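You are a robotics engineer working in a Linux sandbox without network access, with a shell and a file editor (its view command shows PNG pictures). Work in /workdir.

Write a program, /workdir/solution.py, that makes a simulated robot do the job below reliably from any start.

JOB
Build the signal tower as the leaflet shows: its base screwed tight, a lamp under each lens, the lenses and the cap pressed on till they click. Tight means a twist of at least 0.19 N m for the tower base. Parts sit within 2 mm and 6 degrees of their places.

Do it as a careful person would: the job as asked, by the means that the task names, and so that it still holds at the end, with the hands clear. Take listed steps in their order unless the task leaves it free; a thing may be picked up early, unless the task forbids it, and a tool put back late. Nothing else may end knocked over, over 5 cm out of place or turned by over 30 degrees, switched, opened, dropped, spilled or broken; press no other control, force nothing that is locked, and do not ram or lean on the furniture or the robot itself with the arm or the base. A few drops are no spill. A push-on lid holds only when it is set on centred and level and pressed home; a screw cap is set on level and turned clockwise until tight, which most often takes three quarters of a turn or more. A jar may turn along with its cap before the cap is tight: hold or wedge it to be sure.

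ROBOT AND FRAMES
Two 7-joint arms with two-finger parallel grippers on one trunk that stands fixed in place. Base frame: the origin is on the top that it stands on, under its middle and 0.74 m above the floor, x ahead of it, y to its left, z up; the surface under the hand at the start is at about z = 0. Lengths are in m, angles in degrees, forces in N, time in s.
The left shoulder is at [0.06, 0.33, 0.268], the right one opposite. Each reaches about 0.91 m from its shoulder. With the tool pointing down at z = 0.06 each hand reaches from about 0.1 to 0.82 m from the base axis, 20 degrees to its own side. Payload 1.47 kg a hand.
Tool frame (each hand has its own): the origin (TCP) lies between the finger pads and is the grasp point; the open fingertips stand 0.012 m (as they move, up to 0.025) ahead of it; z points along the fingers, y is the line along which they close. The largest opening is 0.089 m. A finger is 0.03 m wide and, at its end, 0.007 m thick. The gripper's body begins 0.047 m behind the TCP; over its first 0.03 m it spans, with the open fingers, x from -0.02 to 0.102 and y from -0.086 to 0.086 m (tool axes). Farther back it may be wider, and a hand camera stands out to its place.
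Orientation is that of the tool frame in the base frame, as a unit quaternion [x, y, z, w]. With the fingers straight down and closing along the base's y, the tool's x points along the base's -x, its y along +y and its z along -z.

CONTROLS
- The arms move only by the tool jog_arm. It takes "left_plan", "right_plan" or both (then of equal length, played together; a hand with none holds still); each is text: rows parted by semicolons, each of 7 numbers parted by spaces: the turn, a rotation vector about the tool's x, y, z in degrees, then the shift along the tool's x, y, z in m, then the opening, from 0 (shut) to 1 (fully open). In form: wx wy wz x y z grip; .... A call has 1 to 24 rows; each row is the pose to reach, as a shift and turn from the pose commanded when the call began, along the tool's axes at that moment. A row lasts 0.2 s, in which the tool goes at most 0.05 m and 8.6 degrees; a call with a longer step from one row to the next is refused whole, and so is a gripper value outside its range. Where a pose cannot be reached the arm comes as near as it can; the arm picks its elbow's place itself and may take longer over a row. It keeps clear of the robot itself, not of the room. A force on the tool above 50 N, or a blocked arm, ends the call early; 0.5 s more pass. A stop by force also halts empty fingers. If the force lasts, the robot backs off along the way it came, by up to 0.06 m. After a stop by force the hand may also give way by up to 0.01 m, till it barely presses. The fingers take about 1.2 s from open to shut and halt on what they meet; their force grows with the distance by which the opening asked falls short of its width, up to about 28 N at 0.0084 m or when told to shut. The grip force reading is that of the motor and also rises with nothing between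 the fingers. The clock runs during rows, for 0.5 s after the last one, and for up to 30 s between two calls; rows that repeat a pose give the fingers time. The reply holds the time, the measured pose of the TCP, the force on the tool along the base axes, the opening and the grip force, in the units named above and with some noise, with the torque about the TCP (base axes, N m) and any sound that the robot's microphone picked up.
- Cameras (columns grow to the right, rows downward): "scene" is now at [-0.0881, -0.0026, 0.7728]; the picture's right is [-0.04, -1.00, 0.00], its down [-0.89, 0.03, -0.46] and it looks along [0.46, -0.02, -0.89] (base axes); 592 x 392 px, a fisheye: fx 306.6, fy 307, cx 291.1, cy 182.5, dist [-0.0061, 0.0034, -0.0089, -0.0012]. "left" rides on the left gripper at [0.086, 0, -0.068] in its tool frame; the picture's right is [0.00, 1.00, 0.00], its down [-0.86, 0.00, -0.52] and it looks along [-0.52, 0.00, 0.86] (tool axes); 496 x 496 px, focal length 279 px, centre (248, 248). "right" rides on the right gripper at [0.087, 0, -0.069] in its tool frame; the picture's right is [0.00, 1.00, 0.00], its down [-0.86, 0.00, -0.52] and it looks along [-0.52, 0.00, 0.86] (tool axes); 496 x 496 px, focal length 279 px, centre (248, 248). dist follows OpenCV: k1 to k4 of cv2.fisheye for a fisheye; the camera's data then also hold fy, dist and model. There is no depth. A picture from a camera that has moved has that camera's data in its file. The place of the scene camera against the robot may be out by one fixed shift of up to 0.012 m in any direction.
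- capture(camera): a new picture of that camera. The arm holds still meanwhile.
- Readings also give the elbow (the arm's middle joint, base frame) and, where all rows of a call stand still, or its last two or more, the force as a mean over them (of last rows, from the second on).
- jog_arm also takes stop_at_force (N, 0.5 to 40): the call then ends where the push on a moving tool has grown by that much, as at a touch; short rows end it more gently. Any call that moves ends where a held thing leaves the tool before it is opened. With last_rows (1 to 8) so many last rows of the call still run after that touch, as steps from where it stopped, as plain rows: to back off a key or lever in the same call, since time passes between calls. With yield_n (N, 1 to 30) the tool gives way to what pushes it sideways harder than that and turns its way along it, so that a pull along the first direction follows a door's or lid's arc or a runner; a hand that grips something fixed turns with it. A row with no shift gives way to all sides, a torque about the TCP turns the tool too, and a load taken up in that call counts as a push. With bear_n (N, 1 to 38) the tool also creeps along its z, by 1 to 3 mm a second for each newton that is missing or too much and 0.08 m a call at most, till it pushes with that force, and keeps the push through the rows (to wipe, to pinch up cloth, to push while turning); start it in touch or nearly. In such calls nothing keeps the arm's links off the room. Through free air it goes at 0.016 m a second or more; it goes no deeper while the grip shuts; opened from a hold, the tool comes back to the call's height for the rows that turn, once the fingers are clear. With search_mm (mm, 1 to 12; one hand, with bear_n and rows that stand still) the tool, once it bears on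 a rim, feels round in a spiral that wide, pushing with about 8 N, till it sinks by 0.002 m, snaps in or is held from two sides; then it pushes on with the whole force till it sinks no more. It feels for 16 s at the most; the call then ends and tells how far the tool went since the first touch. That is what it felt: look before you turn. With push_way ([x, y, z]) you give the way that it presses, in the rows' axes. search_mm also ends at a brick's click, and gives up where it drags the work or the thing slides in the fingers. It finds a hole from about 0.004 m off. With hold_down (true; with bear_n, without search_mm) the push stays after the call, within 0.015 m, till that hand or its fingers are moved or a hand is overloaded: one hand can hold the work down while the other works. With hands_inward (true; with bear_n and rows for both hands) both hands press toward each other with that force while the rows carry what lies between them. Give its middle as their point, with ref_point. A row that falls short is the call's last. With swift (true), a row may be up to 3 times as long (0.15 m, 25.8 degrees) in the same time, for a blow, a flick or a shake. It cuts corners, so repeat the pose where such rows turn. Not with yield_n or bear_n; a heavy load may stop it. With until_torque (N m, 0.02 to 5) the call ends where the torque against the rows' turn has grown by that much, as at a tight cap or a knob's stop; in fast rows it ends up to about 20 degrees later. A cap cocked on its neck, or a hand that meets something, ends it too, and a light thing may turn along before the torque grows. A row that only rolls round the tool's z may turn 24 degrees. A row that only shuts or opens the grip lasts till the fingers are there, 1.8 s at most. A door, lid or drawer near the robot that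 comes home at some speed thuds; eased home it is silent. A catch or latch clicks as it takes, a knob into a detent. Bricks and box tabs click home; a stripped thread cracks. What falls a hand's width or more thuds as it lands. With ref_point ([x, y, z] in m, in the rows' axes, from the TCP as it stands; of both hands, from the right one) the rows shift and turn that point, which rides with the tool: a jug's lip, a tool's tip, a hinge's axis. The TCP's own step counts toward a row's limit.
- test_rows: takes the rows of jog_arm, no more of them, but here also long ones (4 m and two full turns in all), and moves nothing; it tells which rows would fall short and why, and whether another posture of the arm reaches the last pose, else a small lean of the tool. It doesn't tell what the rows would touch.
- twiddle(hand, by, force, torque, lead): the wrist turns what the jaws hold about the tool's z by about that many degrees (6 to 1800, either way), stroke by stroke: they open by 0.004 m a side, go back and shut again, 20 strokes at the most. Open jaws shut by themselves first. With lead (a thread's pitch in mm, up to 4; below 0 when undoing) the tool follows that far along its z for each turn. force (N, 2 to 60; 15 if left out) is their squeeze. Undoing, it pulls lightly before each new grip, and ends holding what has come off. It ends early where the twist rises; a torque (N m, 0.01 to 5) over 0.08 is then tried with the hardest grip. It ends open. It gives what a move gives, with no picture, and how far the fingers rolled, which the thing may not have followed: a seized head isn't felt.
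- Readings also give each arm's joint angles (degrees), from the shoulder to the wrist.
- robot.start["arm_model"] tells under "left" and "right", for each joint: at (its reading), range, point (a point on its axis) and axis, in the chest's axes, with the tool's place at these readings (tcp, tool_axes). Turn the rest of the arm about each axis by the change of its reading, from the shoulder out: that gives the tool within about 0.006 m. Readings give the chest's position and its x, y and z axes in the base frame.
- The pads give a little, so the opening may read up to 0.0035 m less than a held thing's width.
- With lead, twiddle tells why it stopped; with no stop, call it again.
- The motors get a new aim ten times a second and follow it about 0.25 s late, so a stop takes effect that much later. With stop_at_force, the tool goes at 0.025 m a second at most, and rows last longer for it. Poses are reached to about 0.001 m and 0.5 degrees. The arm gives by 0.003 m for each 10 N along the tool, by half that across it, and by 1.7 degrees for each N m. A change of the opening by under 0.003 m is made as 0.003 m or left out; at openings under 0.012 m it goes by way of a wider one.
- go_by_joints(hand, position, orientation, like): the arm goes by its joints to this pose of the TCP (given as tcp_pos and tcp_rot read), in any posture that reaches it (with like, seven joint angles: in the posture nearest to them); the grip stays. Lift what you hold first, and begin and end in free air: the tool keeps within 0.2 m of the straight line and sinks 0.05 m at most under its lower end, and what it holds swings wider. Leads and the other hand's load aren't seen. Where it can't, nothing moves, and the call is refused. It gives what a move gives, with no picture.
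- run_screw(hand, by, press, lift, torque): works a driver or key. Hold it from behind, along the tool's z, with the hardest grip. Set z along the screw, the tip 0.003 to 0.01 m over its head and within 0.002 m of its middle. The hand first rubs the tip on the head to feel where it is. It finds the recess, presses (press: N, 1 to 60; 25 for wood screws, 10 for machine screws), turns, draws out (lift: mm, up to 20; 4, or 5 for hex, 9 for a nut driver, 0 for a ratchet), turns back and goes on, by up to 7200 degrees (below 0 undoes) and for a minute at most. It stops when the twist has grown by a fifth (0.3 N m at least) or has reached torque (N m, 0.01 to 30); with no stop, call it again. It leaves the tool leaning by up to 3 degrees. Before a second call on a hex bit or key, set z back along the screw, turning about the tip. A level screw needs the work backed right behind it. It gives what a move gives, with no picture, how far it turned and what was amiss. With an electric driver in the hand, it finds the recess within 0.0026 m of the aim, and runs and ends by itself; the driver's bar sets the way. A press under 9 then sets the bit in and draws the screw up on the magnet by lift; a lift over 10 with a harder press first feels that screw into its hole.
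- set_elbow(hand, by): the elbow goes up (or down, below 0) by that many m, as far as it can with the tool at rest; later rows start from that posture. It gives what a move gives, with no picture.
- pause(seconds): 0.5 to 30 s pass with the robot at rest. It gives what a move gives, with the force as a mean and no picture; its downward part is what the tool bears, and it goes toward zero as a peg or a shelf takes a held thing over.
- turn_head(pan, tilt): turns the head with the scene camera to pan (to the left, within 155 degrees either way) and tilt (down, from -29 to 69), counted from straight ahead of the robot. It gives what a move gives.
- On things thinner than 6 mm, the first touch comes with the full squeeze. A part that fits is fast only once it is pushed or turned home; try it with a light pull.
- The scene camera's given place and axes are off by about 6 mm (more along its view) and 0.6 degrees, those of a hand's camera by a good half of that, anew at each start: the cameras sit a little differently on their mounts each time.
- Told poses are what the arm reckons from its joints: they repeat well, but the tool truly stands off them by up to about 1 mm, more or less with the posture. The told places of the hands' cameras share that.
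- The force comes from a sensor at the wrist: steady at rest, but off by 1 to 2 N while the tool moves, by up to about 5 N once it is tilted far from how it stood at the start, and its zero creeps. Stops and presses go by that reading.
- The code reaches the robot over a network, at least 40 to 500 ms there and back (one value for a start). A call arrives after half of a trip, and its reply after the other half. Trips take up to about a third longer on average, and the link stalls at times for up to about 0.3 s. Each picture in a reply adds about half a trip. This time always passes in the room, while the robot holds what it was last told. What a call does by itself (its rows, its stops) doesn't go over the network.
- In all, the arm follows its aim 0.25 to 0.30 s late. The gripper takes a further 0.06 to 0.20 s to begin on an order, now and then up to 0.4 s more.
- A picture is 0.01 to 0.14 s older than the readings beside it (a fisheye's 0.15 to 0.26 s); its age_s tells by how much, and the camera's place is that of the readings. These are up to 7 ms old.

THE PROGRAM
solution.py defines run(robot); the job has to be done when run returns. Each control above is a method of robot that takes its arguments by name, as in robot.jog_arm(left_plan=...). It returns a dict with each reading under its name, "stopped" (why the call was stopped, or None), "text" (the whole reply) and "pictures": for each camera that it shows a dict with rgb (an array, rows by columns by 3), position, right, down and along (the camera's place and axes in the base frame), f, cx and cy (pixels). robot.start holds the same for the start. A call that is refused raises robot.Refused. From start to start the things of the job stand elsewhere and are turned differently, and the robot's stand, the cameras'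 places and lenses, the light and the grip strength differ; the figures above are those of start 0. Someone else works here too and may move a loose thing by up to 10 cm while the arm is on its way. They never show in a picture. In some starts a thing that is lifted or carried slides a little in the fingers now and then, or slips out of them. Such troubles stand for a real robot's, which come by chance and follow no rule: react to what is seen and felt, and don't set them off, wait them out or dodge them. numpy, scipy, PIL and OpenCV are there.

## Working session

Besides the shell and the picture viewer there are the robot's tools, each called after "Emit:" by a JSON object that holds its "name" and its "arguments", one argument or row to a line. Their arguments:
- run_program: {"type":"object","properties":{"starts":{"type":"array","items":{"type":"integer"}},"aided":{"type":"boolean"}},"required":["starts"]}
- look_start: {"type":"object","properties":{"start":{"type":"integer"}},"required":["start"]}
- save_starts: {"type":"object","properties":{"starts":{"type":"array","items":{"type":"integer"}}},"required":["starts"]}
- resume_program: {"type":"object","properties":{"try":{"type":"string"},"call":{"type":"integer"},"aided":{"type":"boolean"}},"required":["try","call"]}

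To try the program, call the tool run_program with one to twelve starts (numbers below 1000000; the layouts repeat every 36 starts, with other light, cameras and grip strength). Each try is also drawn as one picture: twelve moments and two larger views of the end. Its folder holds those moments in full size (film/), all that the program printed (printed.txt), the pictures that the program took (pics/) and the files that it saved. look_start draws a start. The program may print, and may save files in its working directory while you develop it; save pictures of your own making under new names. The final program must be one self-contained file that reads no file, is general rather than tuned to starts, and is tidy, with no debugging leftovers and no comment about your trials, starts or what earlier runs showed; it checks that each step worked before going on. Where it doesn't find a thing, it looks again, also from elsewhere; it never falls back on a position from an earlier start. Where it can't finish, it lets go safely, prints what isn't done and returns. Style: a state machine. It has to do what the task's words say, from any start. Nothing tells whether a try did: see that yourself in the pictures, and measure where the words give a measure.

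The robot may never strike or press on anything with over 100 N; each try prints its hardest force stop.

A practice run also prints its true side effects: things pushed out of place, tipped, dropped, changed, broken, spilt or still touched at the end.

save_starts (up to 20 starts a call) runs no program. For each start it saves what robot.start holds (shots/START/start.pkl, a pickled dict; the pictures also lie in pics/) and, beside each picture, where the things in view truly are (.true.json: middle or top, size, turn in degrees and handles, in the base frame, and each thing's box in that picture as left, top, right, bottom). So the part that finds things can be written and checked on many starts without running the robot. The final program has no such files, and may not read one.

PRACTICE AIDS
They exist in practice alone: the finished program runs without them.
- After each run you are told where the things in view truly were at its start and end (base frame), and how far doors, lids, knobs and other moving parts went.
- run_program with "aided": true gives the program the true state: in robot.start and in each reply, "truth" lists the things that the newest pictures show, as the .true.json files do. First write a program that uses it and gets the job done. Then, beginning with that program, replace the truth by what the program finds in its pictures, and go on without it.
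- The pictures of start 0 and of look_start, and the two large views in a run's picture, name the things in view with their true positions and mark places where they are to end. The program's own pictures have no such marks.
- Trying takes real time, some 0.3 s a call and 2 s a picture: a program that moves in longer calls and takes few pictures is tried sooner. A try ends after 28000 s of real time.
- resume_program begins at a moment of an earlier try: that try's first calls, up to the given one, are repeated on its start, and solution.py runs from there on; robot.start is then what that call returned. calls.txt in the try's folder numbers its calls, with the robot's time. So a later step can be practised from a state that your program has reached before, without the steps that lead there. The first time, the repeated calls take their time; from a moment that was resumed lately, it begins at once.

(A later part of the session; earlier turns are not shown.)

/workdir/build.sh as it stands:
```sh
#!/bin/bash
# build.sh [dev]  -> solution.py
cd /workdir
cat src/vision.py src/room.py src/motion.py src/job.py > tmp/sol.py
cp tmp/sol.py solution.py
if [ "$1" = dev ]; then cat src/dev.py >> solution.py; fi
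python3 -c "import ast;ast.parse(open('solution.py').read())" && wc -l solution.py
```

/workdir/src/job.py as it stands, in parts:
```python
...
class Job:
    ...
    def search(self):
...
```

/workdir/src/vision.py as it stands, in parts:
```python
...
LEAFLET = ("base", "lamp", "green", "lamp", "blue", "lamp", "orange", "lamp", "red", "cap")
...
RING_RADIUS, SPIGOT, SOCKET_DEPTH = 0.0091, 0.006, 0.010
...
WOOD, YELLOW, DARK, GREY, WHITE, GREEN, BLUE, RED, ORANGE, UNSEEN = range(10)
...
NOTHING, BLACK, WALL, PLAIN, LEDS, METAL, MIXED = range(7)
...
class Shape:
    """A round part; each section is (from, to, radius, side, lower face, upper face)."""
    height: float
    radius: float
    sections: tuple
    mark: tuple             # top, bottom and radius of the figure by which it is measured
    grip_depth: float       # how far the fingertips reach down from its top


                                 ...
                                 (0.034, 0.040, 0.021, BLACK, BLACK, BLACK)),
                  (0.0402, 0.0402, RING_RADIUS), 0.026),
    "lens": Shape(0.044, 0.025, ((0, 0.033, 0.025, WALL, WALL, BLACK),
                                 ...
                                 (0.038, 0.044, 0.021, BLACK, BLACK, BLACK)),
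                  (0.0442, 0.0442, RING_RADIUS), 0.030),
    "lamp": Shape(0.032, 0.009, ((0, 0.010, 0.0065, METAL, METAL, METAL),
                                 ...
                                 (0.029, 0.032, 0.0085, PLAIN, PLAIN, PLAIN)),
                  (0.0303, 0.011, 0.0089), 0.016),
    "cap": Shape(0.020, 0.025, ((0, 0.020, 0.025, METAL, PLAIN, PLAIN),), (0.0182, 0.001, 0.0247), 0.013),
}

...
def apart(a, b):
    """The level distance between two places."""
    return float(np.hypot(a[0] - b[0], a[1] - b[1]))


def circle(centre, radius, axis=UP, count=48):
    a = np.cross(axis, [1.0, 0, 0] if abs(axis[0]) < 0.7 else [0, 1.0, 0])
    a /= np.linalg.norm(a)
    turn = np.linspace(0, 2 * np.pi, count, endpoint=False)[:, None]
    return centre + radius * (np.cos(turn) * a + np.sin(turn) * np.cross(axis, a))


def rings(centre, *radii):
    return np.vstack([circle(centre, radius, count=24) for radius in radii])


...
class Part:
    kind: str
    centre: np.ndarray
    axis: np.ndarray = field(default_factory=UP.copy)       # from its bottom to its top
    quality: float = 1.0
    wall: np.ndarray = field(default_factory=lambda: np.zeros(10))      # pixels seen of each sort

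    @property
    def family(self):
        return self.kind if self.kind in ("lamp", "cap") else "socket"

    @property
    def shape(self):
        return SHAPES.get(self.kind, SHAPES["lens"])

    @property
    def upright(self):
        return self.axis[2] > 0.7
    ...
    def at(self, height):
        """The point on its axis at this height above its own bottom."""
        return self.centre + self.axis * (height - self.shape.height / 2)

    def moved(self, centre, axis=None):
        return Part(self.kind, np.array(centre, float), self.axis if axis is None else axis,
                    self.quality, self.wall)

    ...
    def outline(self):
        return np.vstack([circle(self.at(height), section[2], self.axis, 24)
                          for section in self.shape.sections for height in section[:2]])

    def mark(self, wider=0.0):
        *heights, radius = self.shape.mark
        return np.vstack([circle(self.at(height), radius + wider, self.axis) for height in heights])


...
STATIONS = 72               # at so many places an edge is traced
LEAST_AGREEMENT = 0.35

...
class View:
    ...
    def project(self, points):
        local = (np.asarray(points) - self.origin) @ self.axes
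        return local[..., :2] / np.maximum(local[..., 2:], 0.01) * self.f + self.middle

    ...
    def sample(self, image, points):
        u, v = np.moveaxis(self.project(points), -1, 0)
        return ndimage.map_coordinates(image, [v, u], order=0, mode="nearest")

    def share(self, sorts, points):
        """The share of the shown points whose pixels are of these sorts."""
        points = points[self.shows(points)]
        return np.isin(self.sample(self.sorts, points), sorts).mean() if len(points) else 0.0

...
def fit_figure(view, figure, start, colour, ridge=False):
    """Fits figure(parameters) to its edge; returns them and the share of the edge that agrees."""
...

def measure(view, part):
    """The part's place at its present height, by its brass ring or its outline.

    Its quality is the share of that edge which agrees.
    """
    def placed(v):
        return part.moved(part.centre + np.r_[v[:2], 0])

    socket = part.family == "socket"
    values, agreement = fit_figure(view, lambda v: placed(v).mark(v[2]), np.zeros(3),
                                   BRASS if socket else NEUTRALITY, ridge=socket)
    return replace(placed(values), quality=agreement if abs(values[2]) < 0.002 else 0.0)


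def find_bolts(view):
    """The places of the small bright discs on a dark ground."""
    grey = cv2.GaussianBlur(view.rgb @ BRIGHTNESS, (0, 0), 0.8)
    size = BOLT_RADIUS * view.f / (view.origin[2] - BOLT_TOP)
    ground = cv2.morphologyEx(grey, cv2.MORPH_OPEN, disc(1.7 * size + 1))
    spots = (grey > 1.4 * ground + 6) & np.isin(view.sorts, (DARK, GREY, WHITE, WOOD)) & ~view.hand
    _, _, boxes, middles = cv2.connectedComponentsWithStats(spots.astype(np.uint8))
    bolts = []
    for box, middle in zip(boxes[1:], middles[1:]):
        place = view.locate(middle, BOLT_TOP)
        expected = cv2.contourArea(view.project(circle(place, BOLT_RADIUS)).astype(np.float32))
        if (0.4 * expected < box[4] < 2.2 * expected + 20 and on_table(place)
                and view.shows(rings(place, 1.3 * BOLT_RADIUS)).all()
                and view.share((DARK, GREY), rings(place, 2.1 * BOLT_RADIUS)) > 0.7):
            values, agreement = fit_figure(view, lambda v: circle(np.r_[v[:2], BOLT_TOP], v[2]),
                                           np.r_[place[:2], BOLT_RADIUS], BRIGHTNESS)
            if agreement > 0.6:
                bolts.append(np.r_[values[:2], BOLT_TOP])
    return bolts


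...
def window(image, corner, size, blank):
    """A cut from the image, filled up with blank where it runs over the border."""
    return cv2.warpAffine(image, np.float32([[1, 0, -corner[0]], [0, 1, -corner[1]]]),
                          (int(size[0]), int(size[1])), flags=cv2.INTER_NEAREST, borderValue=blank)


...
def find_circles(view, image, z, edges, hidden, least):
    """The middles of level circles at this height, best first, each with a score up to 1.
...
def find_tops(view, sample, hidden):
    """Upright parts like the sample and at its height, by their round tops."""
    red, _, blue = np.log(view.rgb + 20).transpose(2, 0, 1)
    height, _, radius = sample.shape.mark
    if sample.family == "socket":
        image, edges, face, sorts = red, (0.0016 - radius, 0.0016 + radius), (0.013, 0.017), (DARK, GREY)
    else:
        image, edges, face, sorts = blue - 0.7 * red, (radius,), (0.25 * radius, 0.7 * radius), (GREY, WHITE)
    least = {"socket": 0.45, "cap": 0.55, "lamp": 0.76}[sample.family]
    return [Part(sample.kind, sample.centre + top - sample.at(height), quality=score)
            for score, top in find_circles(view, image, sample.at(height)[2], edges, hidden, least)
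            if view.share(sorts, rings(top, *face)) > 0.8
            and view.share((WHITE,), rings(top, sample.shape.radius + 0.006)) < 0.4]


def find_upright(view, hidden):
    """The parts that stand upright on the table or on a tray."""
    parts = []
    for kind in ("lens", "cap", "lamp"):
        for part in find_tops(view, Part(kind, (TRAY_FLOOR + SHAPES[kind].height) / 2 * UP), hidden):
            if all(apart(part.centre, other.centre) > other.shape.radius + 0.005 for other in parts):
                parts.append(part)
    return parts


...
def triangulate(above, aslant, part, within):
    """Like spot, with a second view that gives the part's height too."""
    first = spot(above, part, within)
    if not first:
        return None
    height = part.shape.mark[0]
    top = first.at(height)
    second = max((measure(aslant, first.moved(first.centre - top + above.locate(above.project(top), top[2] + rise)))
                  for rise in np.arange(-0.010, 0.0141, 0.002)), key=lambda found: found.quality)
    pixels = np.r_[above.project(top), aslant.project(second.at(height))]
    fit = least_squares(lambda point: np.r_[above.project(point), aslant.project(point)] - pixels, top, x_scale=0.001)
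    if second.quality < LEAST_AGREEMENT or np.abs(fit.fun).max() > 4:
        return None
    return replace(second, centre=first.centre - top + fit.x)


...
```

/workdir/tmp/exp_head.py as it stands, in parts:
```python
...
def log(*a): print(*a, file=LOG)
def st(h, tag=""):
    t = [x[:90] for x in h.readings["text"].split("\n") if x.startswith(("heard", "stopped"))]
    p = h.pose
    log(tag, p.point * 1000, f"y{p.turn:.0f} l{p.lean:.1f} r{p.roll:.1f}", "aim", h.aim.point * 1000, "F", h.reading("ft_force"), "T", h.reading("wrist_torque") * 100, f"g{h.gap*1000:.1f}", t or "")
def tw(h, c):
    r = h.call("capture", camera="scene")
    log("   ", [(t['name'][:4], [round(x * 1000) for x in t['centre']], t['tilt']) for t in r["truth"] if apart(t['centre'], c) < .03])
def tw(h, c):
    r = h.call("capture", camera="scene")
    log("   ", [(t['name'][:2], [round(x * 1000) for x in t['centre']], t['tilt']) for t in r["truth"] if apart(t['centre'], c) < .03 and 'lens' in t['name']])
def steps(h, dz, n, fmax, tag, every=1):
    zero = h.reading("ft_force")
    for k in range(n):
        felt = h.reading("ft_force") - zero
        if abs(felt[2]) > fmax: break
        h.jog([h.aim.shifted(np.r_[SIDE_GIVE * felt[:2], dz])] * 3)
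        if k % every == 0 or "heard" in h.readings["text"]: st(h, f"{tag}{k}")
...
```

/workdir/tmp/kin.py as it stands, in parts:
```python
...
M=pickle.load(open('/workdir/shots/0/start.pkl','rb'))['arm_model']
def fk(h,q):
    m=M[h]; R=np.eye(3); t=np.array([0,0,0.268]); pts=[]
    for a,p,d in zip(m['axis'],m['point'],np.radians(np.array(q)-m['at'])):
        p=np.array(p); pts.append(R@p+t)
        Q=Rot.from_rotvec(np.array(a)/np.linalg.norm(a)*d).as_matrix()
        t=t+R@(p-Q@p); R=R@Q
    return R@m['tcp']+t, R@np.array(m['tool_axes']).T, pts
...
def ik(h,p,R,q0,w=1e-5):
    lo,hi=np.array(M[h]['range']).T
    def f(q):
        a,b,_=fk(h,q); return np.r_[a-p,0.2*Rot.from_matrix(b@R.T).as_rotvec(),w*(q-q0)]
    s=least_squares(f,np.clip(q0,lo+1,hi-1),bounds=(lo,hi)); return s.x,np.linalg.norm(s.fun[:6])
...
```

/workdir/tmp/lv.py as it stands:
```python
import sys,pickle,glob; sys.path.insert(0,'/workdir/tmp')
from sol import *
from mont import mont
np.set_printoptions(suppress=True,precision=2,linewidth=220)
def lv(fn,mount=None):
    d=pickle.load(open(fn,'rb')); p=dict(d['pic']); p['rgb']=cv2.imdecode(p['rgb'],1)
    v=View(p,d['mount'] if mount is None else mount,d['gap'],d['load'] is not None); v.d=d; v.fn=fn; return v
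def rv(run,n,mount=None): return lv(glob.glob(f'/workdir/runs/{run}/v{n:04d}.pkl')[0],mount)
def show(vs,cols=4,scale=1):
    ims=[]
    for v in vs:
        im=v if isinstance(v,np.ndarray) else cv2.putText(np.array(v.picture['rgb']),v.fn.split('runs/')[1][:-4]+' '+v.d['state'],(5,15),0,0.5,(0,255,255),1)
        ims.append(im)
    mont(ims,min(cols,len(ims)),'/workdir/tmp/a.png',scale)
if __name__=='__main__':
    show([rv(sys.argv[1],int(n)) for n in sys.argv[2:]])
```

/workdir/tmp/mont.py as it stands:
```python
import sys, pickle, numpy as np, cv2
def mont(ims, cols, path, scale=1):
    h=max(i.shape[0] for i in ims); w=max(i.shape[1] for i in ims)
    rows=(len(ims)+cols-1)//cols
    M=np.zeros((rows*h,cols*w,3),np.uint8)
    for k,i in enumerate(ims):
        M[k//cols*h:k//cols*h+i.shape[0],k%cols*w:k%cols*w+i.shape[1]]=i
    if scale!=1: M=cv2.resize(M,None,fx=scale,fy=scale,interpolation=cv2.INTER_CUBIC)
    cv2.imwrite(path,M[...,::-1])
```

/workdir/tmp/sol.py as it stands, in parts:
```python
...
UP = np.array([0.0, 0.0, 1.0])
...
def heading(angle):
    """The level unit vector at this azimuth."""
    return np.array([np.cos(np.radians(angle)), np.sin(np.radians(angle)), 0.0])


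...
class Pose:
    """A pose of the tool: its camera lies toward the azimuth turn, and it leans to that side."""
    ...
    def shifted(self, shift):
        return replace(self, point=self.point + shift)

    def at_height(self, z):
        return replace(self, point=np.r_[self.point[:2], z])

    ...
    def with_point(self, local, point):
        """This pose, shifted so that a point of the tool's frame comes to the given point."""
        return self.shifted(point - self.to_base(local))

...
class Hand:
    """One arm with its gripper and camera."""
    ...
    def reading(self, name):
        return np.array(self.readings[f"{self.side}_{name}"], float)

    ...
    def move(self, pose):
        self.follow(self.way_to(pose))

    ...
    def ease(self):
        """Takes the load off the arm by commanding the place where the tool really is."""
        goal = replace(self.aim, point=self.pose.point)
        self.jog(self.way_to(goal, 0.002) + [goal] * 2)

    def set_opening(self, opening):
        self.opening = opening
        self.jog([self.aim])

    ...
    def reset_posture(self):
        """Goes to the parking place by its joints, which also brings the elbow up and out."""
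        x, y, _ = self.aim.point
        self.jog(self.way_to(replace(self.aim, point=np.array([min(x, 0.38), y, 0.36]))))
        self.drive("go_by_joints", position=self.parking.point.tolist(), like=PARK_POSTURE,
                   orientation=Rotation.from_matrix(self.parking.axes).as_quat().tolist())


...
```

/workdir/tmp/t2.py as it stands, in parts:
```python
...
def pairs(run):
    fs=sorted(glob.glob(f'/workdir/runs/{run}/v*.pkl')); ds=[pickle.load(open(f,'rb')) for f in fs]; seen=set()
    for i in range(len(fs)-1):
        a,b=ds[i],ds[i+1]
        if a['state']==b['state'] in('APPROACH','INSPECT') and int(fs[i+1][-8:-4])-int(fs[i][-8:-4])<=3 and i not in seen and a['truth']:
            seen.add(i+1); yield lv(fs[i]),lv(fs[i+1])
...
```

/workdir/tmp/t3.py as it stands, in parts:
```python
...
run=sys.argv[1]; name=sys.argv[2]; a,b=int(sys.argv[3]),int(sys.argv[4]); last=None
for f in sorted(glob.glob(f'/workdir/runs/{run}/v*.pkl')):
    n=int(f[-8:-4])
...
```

```bash
cd /workdir && sed -E 's/aim \[[^]]*\]//; s/T \[[^]]*\]//; s/stopped in row.*//' runs/032_start22/log.txt | cut -c1-140; tail -1 runs/032_start22/calls.txt; cat runs/032_start22/printed.txt | tail -5
```

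```text
high [300.3  19.4 300. ] y-44 l-79.9 r-0.8  F [ 0.7 -0.4  1. ]  g69.6 
    joints [  80.9  -55.3  -32.1  169.6 -142.4   32.3  122.9] elbow [ 53.1 546.9 471. ]
645 1251.9 s jog_arm
    self.follow(self.way_to(pose))
    ~~~~~~~~~~~^^^^^^^^^^^^^^^^^^^
  File "solution.py", line 981, in follow
    raise Trouble(f"the {self.side} arm fell short")
<run_path>.Trouble: the left arm fell short
```

```bash
cd /workdir && cat tmp/kin.py; python3 - <<'E'
import pickle,numpy as np
s=pickle.load(open('shots/22/start.pkl','rb'))
m=s['arm_model']['left']
print(m.keys() if hasattr(m,'keys') else type(m))
for j in m['joints']: print(j)
print({k:v for k,v in m.items() if k!='joints'})
E
```

```text
import pickle,numpy as np
from scipy.spatial.transform import Rotation as Rot
from scipy.optimize import least_squares
M=pickle.load(open('/workdir/shots/0/start.pkl','rb'))['arm_model']
def fk(h,q):
    m=M[h]; R=np.eye(3); t=np.array([0,0,0.268]); pts=[]
    for a,p,d in zip(m['axis'],m['point'],np.radians(np.array(q)-m['at'])):
        p=np.array(p); pts.append(R@p+t)
        Q=Rot.from_rotvec(np.array(a)/np.linalg.norm(a)*d).as_matrix()
        t=t+R@(p-Q@p); R=R@Q
    return R@m['tcp']+t, R@np.array(m['tool_axes']).T, pts
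def ori(psi,pitch=0):
    return Rot.from_euler('z',psi,degrees=True).as_matrix()@np.diag([1.,-1,-1])@Rot.from_euler('y',pitch,degrees=True).as_matrix()
def ik(h,p,R,q0,w=1e-5):
    lo,hi=np.array(M[h]['range']).T
    def f(q):
        a,b,_=fk(h,q); return np.r_[a-p,0.2*Rot.from_matrix(b@R.T).as_rotvec(),w*(q-q0)]
    s=least_squares(f,np.clip(q0,lo+1,hi-1),bounds=(lo,hi)); return s.x,np.linalg.norm(s.fun[:6])
if __name__=='__main__':
    np.set_printoptions(suppress=True,precision=3,linewidth=200)
    for p in [(0.167,0.304),(0.174,0.276),(0.183,0.33),(0.143,0.232),(0.22,0.31)]:
      for z in (0.034,0.10):
        for q0 in ([60,-90,-60,170,-60,100,0],[-60,-90,60,170,60,100,0],[10,0,0,170,0,0,0]):
            q,e=ik('left',np.r_[p,z],ori(0),np.array(q0,float)); print(p,z,q.round(0),round(e,4),fk('left',q)[2][3])
    for h,s in(('left',1),('right',-1)):
      for psi in (0,-60*s,-90*s):
        q,e=ik(h,np.r_[0.33,0.3*s,0.30],ori(psi),np.array([40,-40,-20,130,-15,85,0.])); print(h,psi,q.round(0),round(e,4),fk(h,q)[2][3])
dict_keys(['at', 'range', 'point', 'axis', 'slides', 'tcp', 'tool_axes'])Traceback (most recent call last):
  File "<stdin>", line 5, in <module>
KeyError: 'joints'
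```

```bash
cd /workdir/tmp && export OMP_NUM_THREADS=1 && cat > t4.py <<'E'
from kin import *
from sol import Pose, heading, UP
np.set_printoptions(suppress=True,precision=3,linewidth=200)
for h in M: print(h, M[h]['range'])
print(np.array(M['left']['point']), np.array(M['left']['axis']))
rng=np.random.default_rng(0)
def sols(h,p,n=40):
    out=[]
    lo,hi=np.array(M[h]['range']).T
    for k in range(n):
        q0=rng.uniform(np.maximum(lo,-180),np.minimum(hi,180))
        q,e=ik(h,p.point,p.axes,q0)
        if e<1e-3: out.append((round(fk(h,q)[2][3][2],3),q.round(0)))
    return sorted(out,key=lambda s:-s[0])
c=np.array([.3428,-.024,0])
p=Pose(c+[0,0,.074],-45,-80); p=p.with_point([0,0,.012],p.point)
for s in sols('left',p)[:8]: print(s)
print('lamp')
for s in sols('left',Pose(np.array([.478,.3435,.036]),0,-60))[:8]: print(s)
E
python3 t4.py
```

```text
left [[-175.0, 175.0], [-116.0, 118.0], [-175.0, 175.0], [-3.0, 181.0], [-175.0, 175.0], [-95.0, 178.0], [-175.0, 175.0]]
right [[-175.0, 175.0], [-116.0, 118.0], [-175.0, 175.0], [-3.0, 181.0], [-175.0, 175.0], [-95.0, 178.0], [-175.0, 175.0]]
[[0.06  0.33  0.   ]
 [0.06  0.33  0.   ]
 [0.038 0.341 0.292]
 [0.083 0.315 0.296]
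 [0.385 0.141 0.254]
 [0.385 0.141 0.254]
 [0.451 0.103 0.157]] [[ 0.     0.    -1.   ]
 [ 0.435  0.9    0.   ]
 [ 0.076 -0.037 -0.996]
 [ 0.499  0.866  0.006]
 [-0.817  0.468  0.336]
 [ 0.497  0.868  0.   ]
 [-0.     0.     1.   ]]
(np.float64(0.534), array([-141.,  -17., -163.,  163., -169.,   80.,  175.]))
(np.float64(0.534), array([-141.,  -17., -163.,  163., -169.,   80.,  175.]))
(np.float64(0.533), array([  80.,   17.,  -19.,  163., -164.,   78., -175.]))
(np.float64(0.533), array([  80.,   17.,  -19.,  163., -164.,   78., -175.]))
(np.float64(0.522), array([   7.,   23.,   43.,  164., -175.,   82.,  164.]))
(np.float64(0.522), array([   7.,   23.,   43.,  164., -175.,   82.,  164.]))
(np.float64(0.522), array([   7.,   23.,   43.,  164., -175.,   82.,  164.]))
(np.float64(0.522), array([   7.,   23.,   43.,  164., -175.,   82.,  164.]))
lamp
(np.float64(0.435), array([ 168.,  -46., -173.,  160.,   -3.,  -85.,   -8.]))
(np.float64(0.431), array([ 160.,  -47., -165.,  160.,   -3.,  -85.,  -14.]))
(np.float64(0.42), array([-31.,  50.,  25., 161.,  -2., -85., -23.]))
(np.float64(0.416), array([-34.,  51.,  27., 161.,  -2., -85., -26.]))
(np.float64(0.389), array([ 133.,  -58., -141.,  161.,   -1.,  -84.,  -39.]))
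(np.float64(0.359), array([-133.,  -65.,  134.,  159.,   -4.,  -88.,   46.]))
(np.float64(0.343), array([-59.,  69.,  49., 161.,  -0., -84., -55.]))
(np.float64(0.321), array([ 117.,  -73., -127.,  161.,    0.,  -84.,  -62.]))
```

```bash
cd /workdir && cat tmp/sol.py tmp/exp_head.py > solution.py && cat >> solution.py <<'E'
def run(robot):
    r = dict(robot.start); l = Hand("left", robot, r); l.opening = 0.0; l.reset_posture()
    h = Hand("right", robot, r); h.opening = 0.07
    c = np.array([.3428, -.0245, 0]); turn = -50
    p = Pose(c + [0, 0, .074], turn, -80); p = p.with_point([0, 0, 0.012], p.point)
    back = p.shifted(-0.05 * heading(turn))
    def j(): log("    joints", h.reading("joint angles"), "elbow", h.reading("elbow") * 1000)
    h.move(Pose(np.array([.22, -.15, .33]), turn)); st(h, "a"); j()
    h.move(Pose(back.point + [-.04, .03, .26], turn)); st(h, "b"); j()
    h.move(back.at_height(0.27).shifted(-0.02 * heading(turn))); st(h, "high"); j()
    h.move(back); st(h, "back"); j()
    h.move(p); st(h, "at"); j()
    for g in (0.054, 0.0):
        h.set_opening(g); st(h, "grip")
    steps(h, -0.0012, 16, 22, "push", 3); st(h, "end"); tw(h, c)
    h.ease(); st(h, "eased")
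    steps(h, 0.0008, 7, 6, "pull", 2); st(h, "end"); tw(h, c)
    steps(h, -0.0012, 24, 26, "push", 3); st(h, "end"); tw(h, c)
    h.ease(); h.set_opening(0.07); st(h, "open")
E
```

```text
(no output)
```

Emit:
{"name": "resume_program", "arguments": {
  "try": "runs/031_start22",
  "call": 639,
  "aided": true
}}

```text
start 22: the program ran to its end; ended at 1294 s after 33 calls; force stops 0; side effects: none; picture: runs/033_start22/film.png
truly, at the start (base frame, m): weighted tower foot middle [0.343, -0.024, 0.017], turned 130.0 degrees; plug-in lamp middle [0.389, 0.331, 0.009], turned -169.0 degrees; plug-in lamp middle [0.274, 0.166, 0.02], turned -156.0 degrees; plug-in lamp middle [0.352, 0.184, 0.02], turned -60.0 degrees; plug-in lamp middle [0.398, 0.188, 0.02], turned 173.0 degrees; tower base middle [0.149, 0.209, 0.02], turned -63.0 degrees; green lens middle [0.31, -0.273, 0.026], turned 94.0 degrees; blue lens middle [0.416, -0.207, 0.022], turned -11.0 degrees; orange lens middle [0.243, -0.173, 0.026], turned -103.0 degrees; red lens middle [0.235, -0.269, 0.026], turned -148.0 degrees; tower cap middle [0.338, 0.248, 0.014], turned -80.0 degrees; signal tower leaflet middle [0.561, -0.01, 0.133], turned -90.0 degrees; lamp tray middle [0.321, 0.2, 0.007], turned -90.0 degrees; lens tray middle [0.291, -0.22, 0.006], turned -90.0 degrees; box of terminals middle [0.748, -0.169, 0.215], turned -90.0 degrees; box of crimp lugs middle [0.738, -0.015, 0.2], turned -91.0 degrees
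truly, at the end (base frame, m): weighted tower foot middle [0.343, -0.024, 0.017], turned 130.0 degrees; tower base middle [0.343, -0.024, 0.04], turned -56.0 degrees; green lens middle [0.343, -0.024, 0.076], turned 165.0 degrees; blue lens middle [0.343, -0.024, 0.114], turned 69.0 degrees; orange lens middle [0.343, -0.024, 0.153], turned -118.0 degrees; red lens middle [0.343, -0.024, 0.191], turned -138.0 degrees; tower cap middle [0.342, -0.024, 0.218], turned -59.0 degrees; signal tower leaflet middle [0.561, -0.01, 0.133], turned -90.0 degrees; lens tray middle [0.291, -0.22, 0.006], turned -90.0 degrees; lamp tray middle [0.321, 0.2, 0.007], turned -90.0 degrees; orange work t-shirt middle [0.273, 0.519, 0.04], its own corners (two of the hem, then the upper outer ends) [[0.151, 0.522, 0.002], [0.282, 0.531, 0.002], [0.175, 0.406, 0.009], [0.187, 0.583, 0.001]], the middle of its top edge [0.388, 0.493, 0.005], 14% lying open; box of crimp lugs middle [0.738, -0.015, 0.2], turned -91.0 degrees; box of wood screws middle [0.733, 0.126, 0.17], turned -91.0 degrees
```

```bash
cd /workdir && sed -E 's/aim \[[^]]*\]//; s/T \[[^]]*\]//; s/stopped in row.*//' runs/033_start22/log.txt | cut -c1-140; tail -1 runs/033_start22/calls.txt
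```

```text
a [ 219.9 -149.5  329.6] y-50 l-0.2 r-0.2  F [-0.5 -0.6  0.4]  g70.3 
    joints [  0.7 -56.1  27.  136.7  22.   96.   68.8] elbow [-156.9 -309.   470.1]
b [263.6  53.  337.1] y-50 l0.0 r0.1  F [-0.8 -0.4  0.1]  g70.3 
    joints [-16.2 -25.7  63.2 107.6  22.9  84.9  92.5] elbow [ -27.9 -256.   541.8]
high [290.   38.2 270.1] y-50 l-80.1 r0.1  F [ 3.1  0.4 -1.9]  g70.3 
    joints [ 66.4  31.8  24.4  93.7 -58.8 126.6 143.5] elbow [ 118.  -142.9  491.8]
back [303.1  22.6  76. ] y-50 l-80.1 r-0.4  F [ 3.3  0.4 -1.9]  g70.3 
    joints [ 66.9  50.8  19.3  95.4 -57.7 112.7 159.9] elbow [146.  -86.  415.1]
at [335.6 -16.3  76. ] y-50 l-80.1 r-0.4  F [ 3.2  0.1 -1.8]  g70.3 
    joints [ 61.   46.4  19.6 104.2 -60.5 108.5 161.2] elbow [ 164.2 -106.2  433.8]
grip [335.6 -16.2  75.9] y-50 l-80.1 r-0.4  F [ 3.1  0.2 -1.9]  g54.2 
grip [335.6 -16.   76. ] y-50 l-80.1 r-0.3  F [ 3.3  0.2 -1.7]  g49.7 
push0 [335.6 -15.9  76. ] y-50 l-80.1 r-0.4  F [ 2.7 -0.2  1.2]  g49.7 
push3 [335.6 -16.   76. ] y-50 l-80.2 r0.0  F [ 4.  -0.1  8.5]  g49.7 
push4 [335.6 -15.7  76. ] y-50 l-80.3 r0.2  F [ 1.3 -1.  14.6]  g49.7 ['heard: snap']
push6 [335.6 -15.7  75.9] y-51 l-80.5 r0.6  F [ 2.  -2.  19.6]  g49.7 
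end [335.6 -15.7  75.9] y-51 l-80.4 r1.1  F [ 2.5 -0.8 21.8]  g49.7 
    [('gr', [343, -24, 76], 0), ('bl', [343, -24, 114], 0), ('or', [343, -24, 153], 0), ('re', [343, -24, 191], 0)]
eased [335.7 -15.8  76. ] y-50 l-80.3 r0.2  F [ 3.4  0.4 -1.8]  g49.7 
pull0 [335.7 -15.8  76. ] y-51 l-80.2 r0.5  F [ 4.1  1.6 -6. ]  g49.7 
end [335.7 -15.8  76. ] y-51 l-80.2 r0.5  F [  4.    2.  -12.6]  g49.7 
    [('gr', [343, -24, 76], 0), ('bl', [343, -24, 114], 0), ('or', [343, -24, 153], 0), ('re', [343, -24, 191], 0)]
push0 [335.6 -15.9  76. ] y-51 l-80.2 r0.5  F [ 2.9  1.4 -9.5]  g49.7 
push3 [335.6 -15.8  75.9] y-51 l-80.3 r0.7  F [2.5 0.7 5.6]  g49.7 
push6 [335.5 -15.8  75.9] y-51 l-80.3 r1.3  F [ 3.9  0.9 12.8]  g49.7 
end [335.5 -15.9  75.9] y-51 l-80.4 r1.1  F [ 4.3  1.8 17.6]  g49.7 
    [('gr', [343, -24, 76], 0), ('bl', [343, -24, 114], 0), ('or', [343, -24, 153], 0), ('re', [342, -24, 191], 0)]
open [335.6 -15.9  75.9] y-50 l-80.2 r0.0  F [ 3.2  0.  -1.8]  g69.6 
672 1293.7 s jog_arm
```

```bash
cd /workdir
cat > tmp/seats.py <<'E'
import sys,re,numpy as np
for run in sys.argv[1:]:
    txt=open(f'/workdir/runs/{run}/log.txt').read(); out=[]
    for m in re.finditer(r'== SEAT (\w+) #(\d+)\n(.*?)(?=\n==)',txt,re.S):
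        L=[l for l in m.group(3).split('\n') if ' p[' in l]
        P=[np.array(re.search(r' p\[([^]]*)\]',l).group(1).split(),float) for l in L]
        feels=[i for i,l in enumerate(L) if 'stop_at_force' in l]
        fin=P[-2]
        if not feels: continue
        out.append(f"{m.group(1)[:2]}:{P[feels[0]][2]-fin[2]:.1f}/{np.hypot(*(P[feels[0]-1]-fin)[:2]):.1f}"+(f"x{len(feels)}" if len(feels)>1 else ""))
    print(run[4:],' '.join(out))
E
python3 tmp/seats.py 024_start1 024_start5 025_start{2,4,8,13,22,25}
```

```text
start1 ba:2.7/1.5 la:9.7/0.9 gr:0.1/1.2 la:0.1/0.5 bl:0.1/1.5 la:0.2/1.2 or:2.6/1.8 la:0.1/0.9 re:0.1/1.3 ca:1.1/1.2
start5 ba:1.6/1.3 la:0.2/0.6 gr:0.1/0.8 la:0.1/0.4 bl:0.1/0.9 la:7.8/1.8 or:0.1/0.9 la:0.1/0.3 re:0.1/1.0
start2 ba:0.1/1.0 la:0.1/1.3 gr:2.1/0.2 la:0.2/0.5 bl:0.0/0.8 la:8.2/2.7 or:0.2/1.4
start4 ba:-2.7/2.1x10 ba:4.0/1.2 la:0.0/0.5 gr:0.1/0.6 la:0.0/1.7 bl:0.0/0.7 la:0.1/0.6 or:2.5/0.9 la:0.0/0.3 re:0.0/0.2 ca:0.7/1.3x10
start8 ba:2.8/1.6 la:8.4/2.5 gr:3.8/0.9 la:9.1/2.1 bl:3.7/1.5 la:8.7/1.8 or:0.0/1.1 la:0.1/0.8 re:0.1/0.6 ca:1.2/2.0
start13 ba:3.9/0.9 la:8.4/1.1 gr:2.2/0.6x10 gr:3.8/1.8 la:8.7/0.9 bl:0.1/1.0 la:8.7/1.0 or:0.0/1.1 la:9.4/1.8 re:-0.1/0.9 ca:3.5/0.3
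start22 ba:0.0/0.2 la:0.1/1.1 gr:0.1/0.9x10 gr:0.1/0.2 la:0.1/0.2 bl:2.9/1.9 la:0.1/0.7 or:2.2/0.9 la:0.0/0.7 re:0.2/0.7 ca:0.1/0.6
start25 ba:3.9/0.9 la:0.1/0.4 gr:3.3/2.1 la:9.1/0.9 bl:0.1/1.2 la:9.2/1.7 or:3.2/1.3 la:0.2/0.1 re:0.3/0.2 ca:1.1/0.3
```

```bash
cd /workdir/tmp && export OMP_NUM_THREADS=1 && cat > t5.py <<'E'
from lv import *
KN = {'plug-in lamp':'lamp','tower cap':'cap','tower base':'base','green lens':'green','blue lens':'blue','red lens':'red','orange lens':'orange'}
def helds(runs):
  for run in runs:
    for f in sorted(glob.glob(f'/workdir/runs/{run}/v*.pkl')):
        d=pickle.load(open(f,'rb'))
        if d['load'] and d['truth']:
            v=lv(f); k,c,a=d['load']; R=Rotation.from_quat(d['rot']).as_matrix()
            p=Part(k,d['pos']+R@c,R@a)
            ts=[t for t in d['truth'] if KN.get(t['name'])==k and np.linalg.norm(t['centre']-p.centre)<.02]
            if ts: yield v,p,np.array(ts[0]['centre']),R
if __name__=='__main__':
    ims=[]
    for v,p,t,R in helds(['025_start22','025_start4']):
        if v.fn[-8:-4] in('0048','0082','0107','0512','0534','0211','0300','0442'):
            im=cv2.resize(np.array(v.picture['rgb'])[230:470,128:368],None,fx=2,fy=2,interpolation=cv2.INTER_CUBIC)
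            for u in (v.project(p.mark())-[128,230]+.5)*2: cv2.circle(im,(int(u[0]),int(u[1])),1,(255,0,255),-1)
            cv2.putText(im,v.fn[-18:-4]+str(np.round((t-p.centre)*1000,1)),(5,15),0,.5,(0,255,255),1); ims.append(im)
    show(ims,4)
E
python3 t5.py
```

```text
(no output)
```

View /workdir/tmp/a.png

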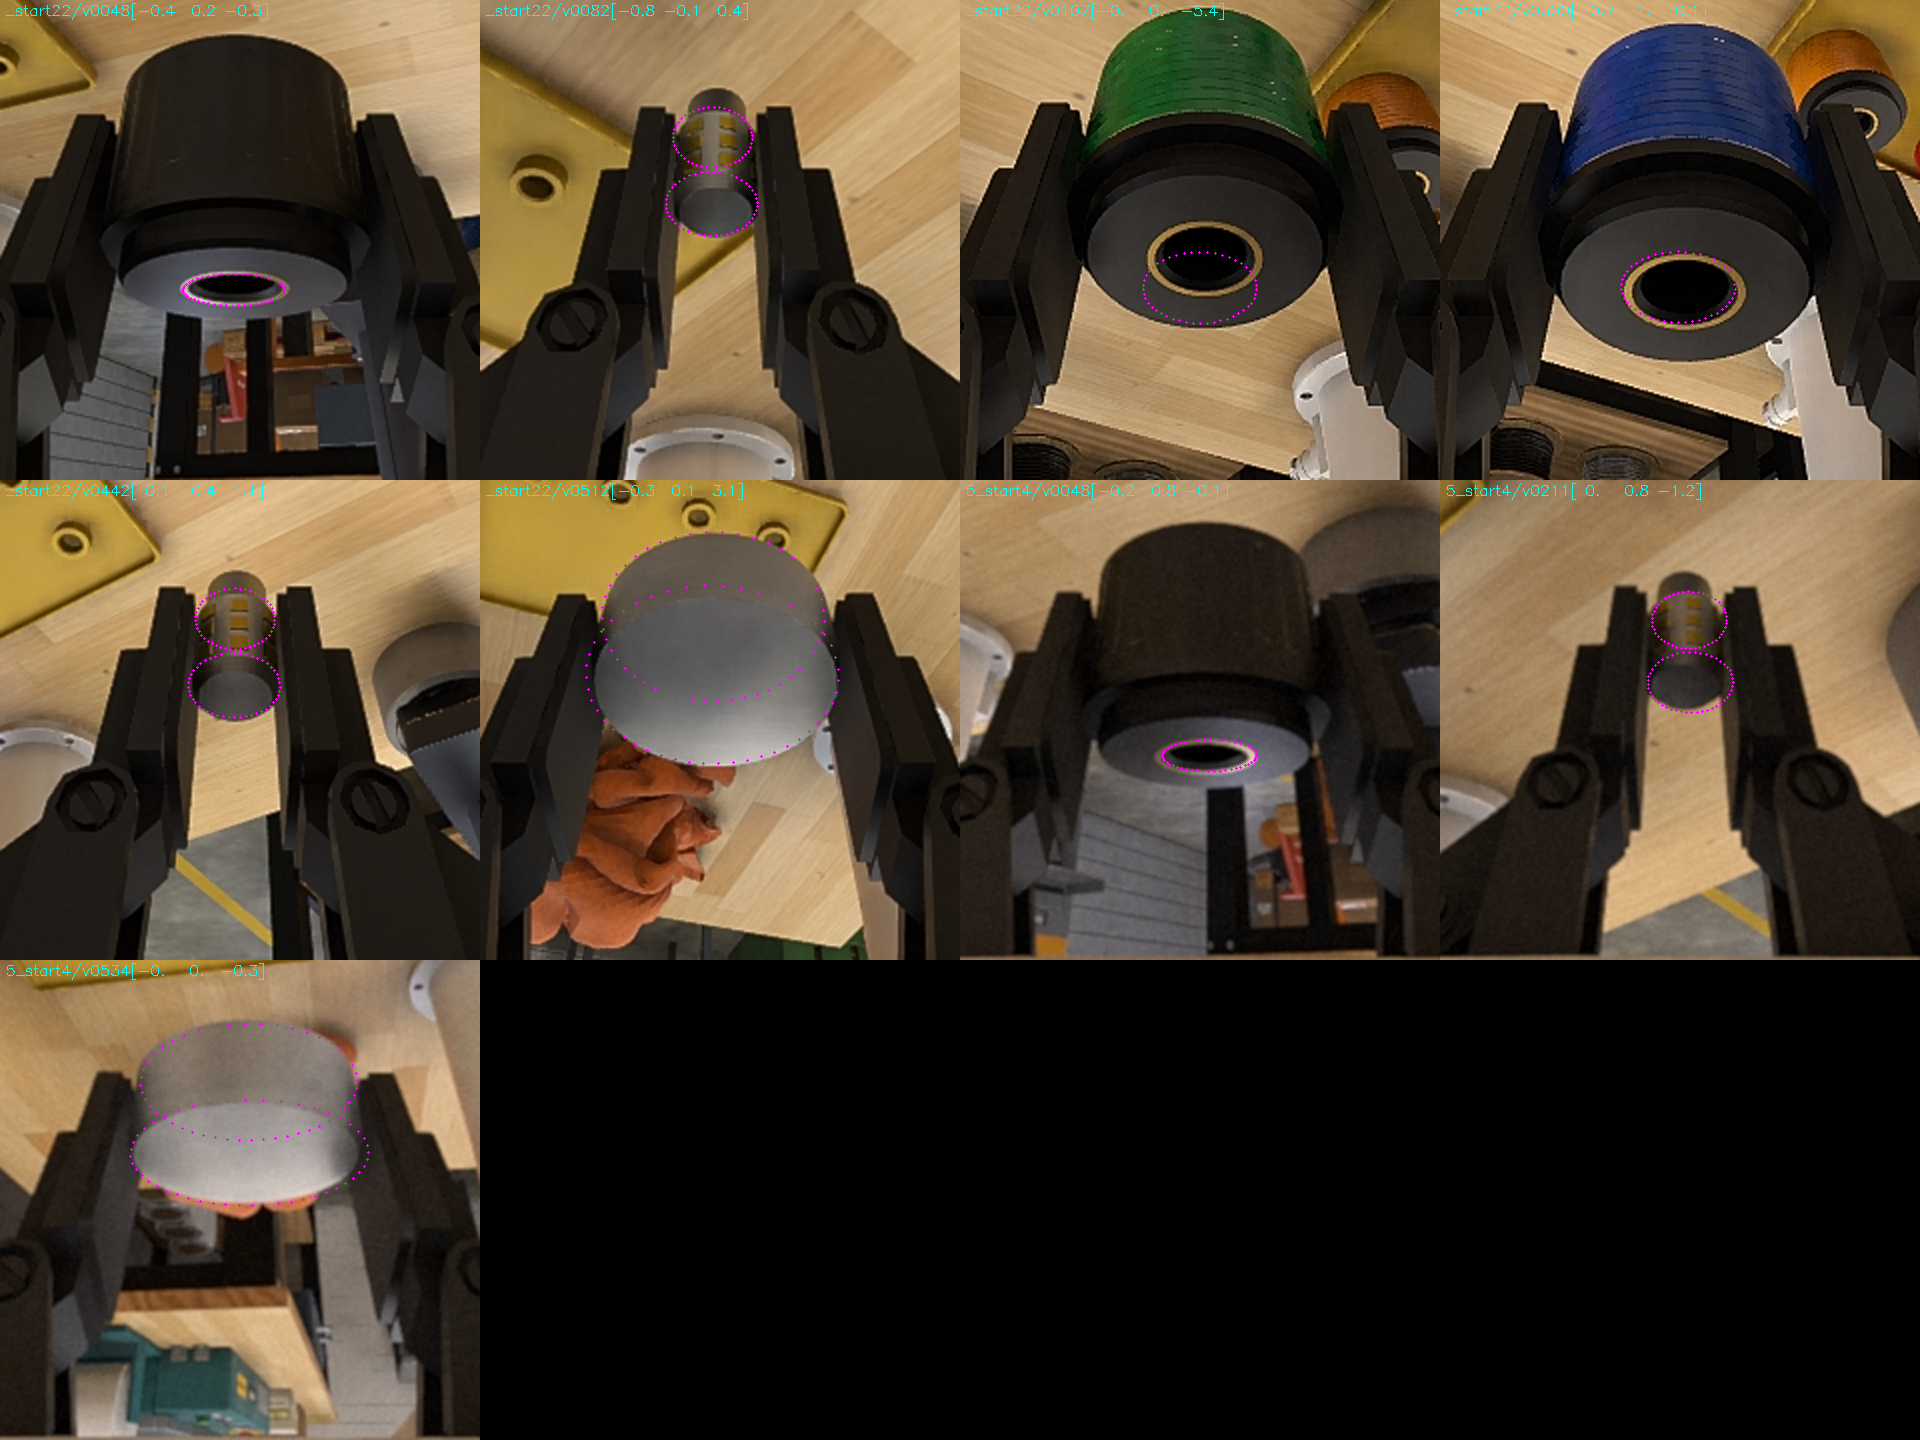

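```bash
cd /workdir/tmp && export OMP_NUM_THREADS=1 && cat > t6.py <<'E'
from lv import *
import json,collections
c=collections.Counter()
for f in glob.glob('/workdir/shots/*/pics/*.true.json'):
    d=json.load(open(f)); d=d if isinstance(d,list) else d.get('things',d)
    for t in d:
        if 'cap' in t['name']: c[str(t['size'])]+=1
print(c)
ims=[]
for run,ns in (('025_start22',(504,506,544)),('025_start4',(526,528,))):
  for f in sorted(glob.glob(f'/workdir/runs/{run}/v*.pkl')):
    if int(f[-8:-4]) in ns:
        v=lv(f); t=[t for t in v.d['truth'] if 'cap' in t['name']][0]; print(t)
        p=Part('cap',np.array(t['centre'])); m=np.round(v.project(p.centre)).astype(int)-75
        im=cv2.resize(window(np.array(v.picture['rgb']),m,(150,150),0),None,fx=3,fy=3,interpolation=cv2.INTER_CUBIC)
        for u in (v.project(p.outline())-m+.5)*3: cv2.circle(im,(int(u[0]),int(u[1])),1,(255,0,255),-1)
        ims.append(im)
show(ims,5)
E
python3 t6.py | cut -c1-220
```

```text
Counter({'[0.05, 0.05, 0.02]': 108})
{'name': 'tower cap', 'centre': [0.338, 0.248, 0.014], 'size': [0.05, 0.05, 0.02], 'yaw': -80.0, 'tilt': 0, 'foot_top_z': [0.004, 0.024]}
{'name': 'tower cap', 'centre': [0.338, 0.248, 0.014], 'size': [0.05, 0.05, 0.02], 'yaw': -80.0, 'tilt': 0, 'foot_top_z': [0.004, 0.024]}
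{'name': 'tower cap', 'centre': [0.342, -0.024, 0.218], 'size': [0.05, 0.05, 0.02], 'yaw': -59.0, 'tilt': 0, 'foot_top_z': [0.208, 0.228]}
{'name': 'tower cap', 'centre': [0.408, 0.235, 0.014], 'size': [0.05, 0.05, 0.02], 'yaw': 175.0, 'tilt': 0, 'foot_top_z': [0.004, 0.024]}
{'name': 'tower cap', 'centre': [0.408, 0.235, 0.014], 'size': [0.05, 0.05, 0.02], 'yaw': 175.0, 'tilt': 0, 'foot_top_z': [0.004, 0.024]}
```

View /workdir/tmp/a.png

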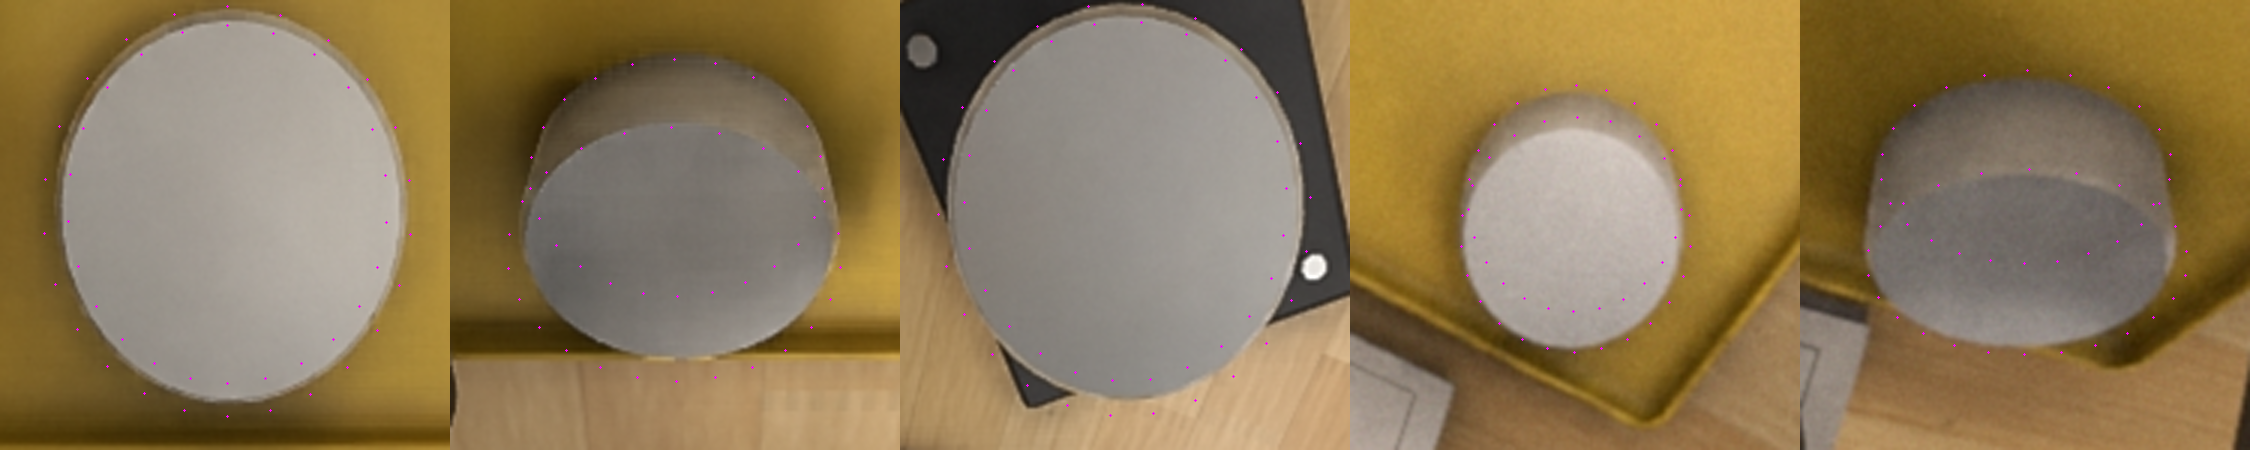

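```bash
cd /workdir && python3 - <<'E'
p='src/vision.py'; s=open(p).read()
def rep(a,b):
    global s
    assert s.count(a)>=1,a
    s=s.replace(a,b)
rep("mark: tuple             # top, bottom and radius of the figure by which it is measured","mark: tuple             # height and radius of the circles by which it is measured, the top one first")
rep("(0.0402, 0.0402, RING_RADIUS), 0.026)","((0.0402, RING_RADIUS),), 0.026)")
rep("(0.0442, 0.0442, RING_RADIUS), 0.030)","((0.0442, RING_RADIUS),), 0.030)")
rep("(0.0303, 0.011, 0.0089), 0.016)","((0.0303, 0.0089), (0.011, 0.0089)), 0.016)")
rep('''    "cap": Shape(0.020, 0.025, ((0, 0.020, 0.025, METAL, PLAIN, PLAIN),), (0.0182, 0.001, 0.0247), 0.013),''',
'''    "cap": Shape(0.020, 0.025, ((0, 0.020, 0.025, METAL, PLAIN, PLAIN),),
                 ((0.0180, 0.0238), (0.0, 0.025)), 0.013),''')
rep('''        *heights, radius = self.shape.mark
        return np.vstack([circle(self.at(height), radius + wider, self.axis) for height in heights])
''','''        return np.vstack([circle(self.at(height), radius + wider, self.axis) for height, radius in self.shape.mark])
''')
rep("    height, _, radius = sample.shape.mark\n","    height, radius = sample.shape.mark[0]\n")
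rep("    height = part.shape.mark[0]\n","    height = part.shape.mark[0][0]\n")
rep('''    @property
    def top(self):
        """Its highest point over its middle."""''','''    @property
    def top(self):
        """Its highest point over its middle."""''')
old=s[s.index("def measure(view, part):"):s.index("def find_bolts")]
rep(old,'''def shows_face(view, part):
    """Whether the picture has the colour of the part's top face where that would be."""
    height, radius = part.shape.mark[0]
    if part.family == "socket":
        return view.share((DARK, GREY), rings(part.at(height), 0.013, 0.017)) > 0.8
    return view.share((GREY, WHITE), rings(part.at(height), 0.25 * radius, 0.7 * radius)) > 0.8


def measure(view, part):
    """The part's place at its present height, by its brass ring or its outline.

    Its quality is the share of that edge which agrees.
    """
    def placed(v):
        return part.moved(part.centre + np.r_[v[:2], 0])

    socket = part.family == "socket"
    values, agreement = fit_figure(view, lambda v: placed(v).mark(v[2]), np.zeros(3),
                                   BRASS if socket else NEUTRALITY, ridge=socket)
    likely = abs(values[2]) < 0.0015 and shows_face(view, placed(values))
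    return replace(placed(values), quality=agreement if likely else 0.0)


''')
old=s[s.index("    if sample.family == \"socket\":\n        image, edges"):s.index("def find_upright")]
rep(old,'''    if sample.family == "socket":
        image, edges = red, (0.0016 - radius, 0.0016 + radius)
    else:
        image, edges = blue - 0.7 * red, (radius,)
    least = {"socket": 0.45, "cap": 0.55, "lamp": 0.76}[sample.family]
    parts = [Part(sample.kind, sample.centre + top - sample.at(height), quality=score)
             for score, top in find_circles(view, image, sample.at(height)[2], edges, hidden, least)]
    return [part for part in parts if shows_face(view, part)
            and view.share((WHITE,), rings(part.at(height), part.shape.radius + 0.006)) < 0.4]


''')
rep("LEAST_AGREEMENT = 0.35","LEAST_AGREEMENT = 0.45")
open(p,'w').write(s)
E
./build.sh dev; cd tmp; cat > t7.py <<'E'
from t2 import *
import collections
res=collections.defaultdict(list)
only=sys.argv[1].split(',')
for run in sys.argv[2:]:
    last=None
    for a,b in pairs(run):
        kind=LEAFLET[len(a.d['tower'])]
        fam=Part(kind,0).family
        if fam not in only: continue
        ref=b.d['pos'] if a.d['state']=='APPROACH' else a.d['pos']
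        ts=[t for t in a.d['truth'] if KN.get(t['name'])==kind and t['tilt']<8 and apart(t['centre'],ref)<.03]
        if not ts: continue
        t=min(ts,key=lambda t:np.linalg.norm(np.array(t['centre'])-ref+[0,0,.05]))
        if last==(kind,tuple(t['centre'])): continue
        last=(kind,tuple(t['centre']))
        f=triangulate(a,b,Part(kind,np.array(t['centre'])+[.002,-.002,.003]),0.012)
        if not f: print('FAIL',a.fn,a.d['state'],kind); continue
        res[fam,a.d['state']].append(((f.centre[2]-t['centre'][2])*1000,f.quality))
for k,v in res.items():
    v=np.array(v); print(k,len(v),'z mean %.1f sd %.1f range %.1f %.1f'%(v[:,0].mean(),v[:,0].std(),v[:,0].min(),v[:,0].max()),'q min',np.sort(v[:,1])[:3])
E
OMP_NUM_THREADS=1 python3 t7.py cap,lamp,socket 024_start{1,3,5} 025_start{2,4,8,13,22,25}
```

```text
1668 solution.py
FAIL /workdir/runs/025_start2/v0040.pkl APPROACH base
FAIL /workdir/runs/025_start13/v0096.pkl APPROACH lamp
FAIL /workdir/runs/025_start25/v0259.pkl APPROACH orange
('socket', 'APPROACH') 42 z mean -0.2 sd 0.2 range -0.5 0.4 q min [1. 1. 1.]
('socket', 'INSPECT') 40 z mean -0.1 sd 0.4 range -0.9 0.9 q min [1. 1. 1.]
('lamp', 'APPROACH') 31 z mean -0.3 sd 0.6 range -2.0 0.9 q min [0.56 0.61 0.62]
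('lamp', 'INSPECT') 31 z mean 0.4 sd 0.4 range -0.3 1.1 q min [0.81 0.81 0.82]
('cap', 'APPROACH') 7 z mean -0.6 sd 0.9 range -1.9 0.4 q min [0.74 0.76 0.83]
('cap', 'INSPECT') 5 z mean -0.3 sd 0.8 range -1.3 1.0 q min [0.78 0.81 0.83]
```

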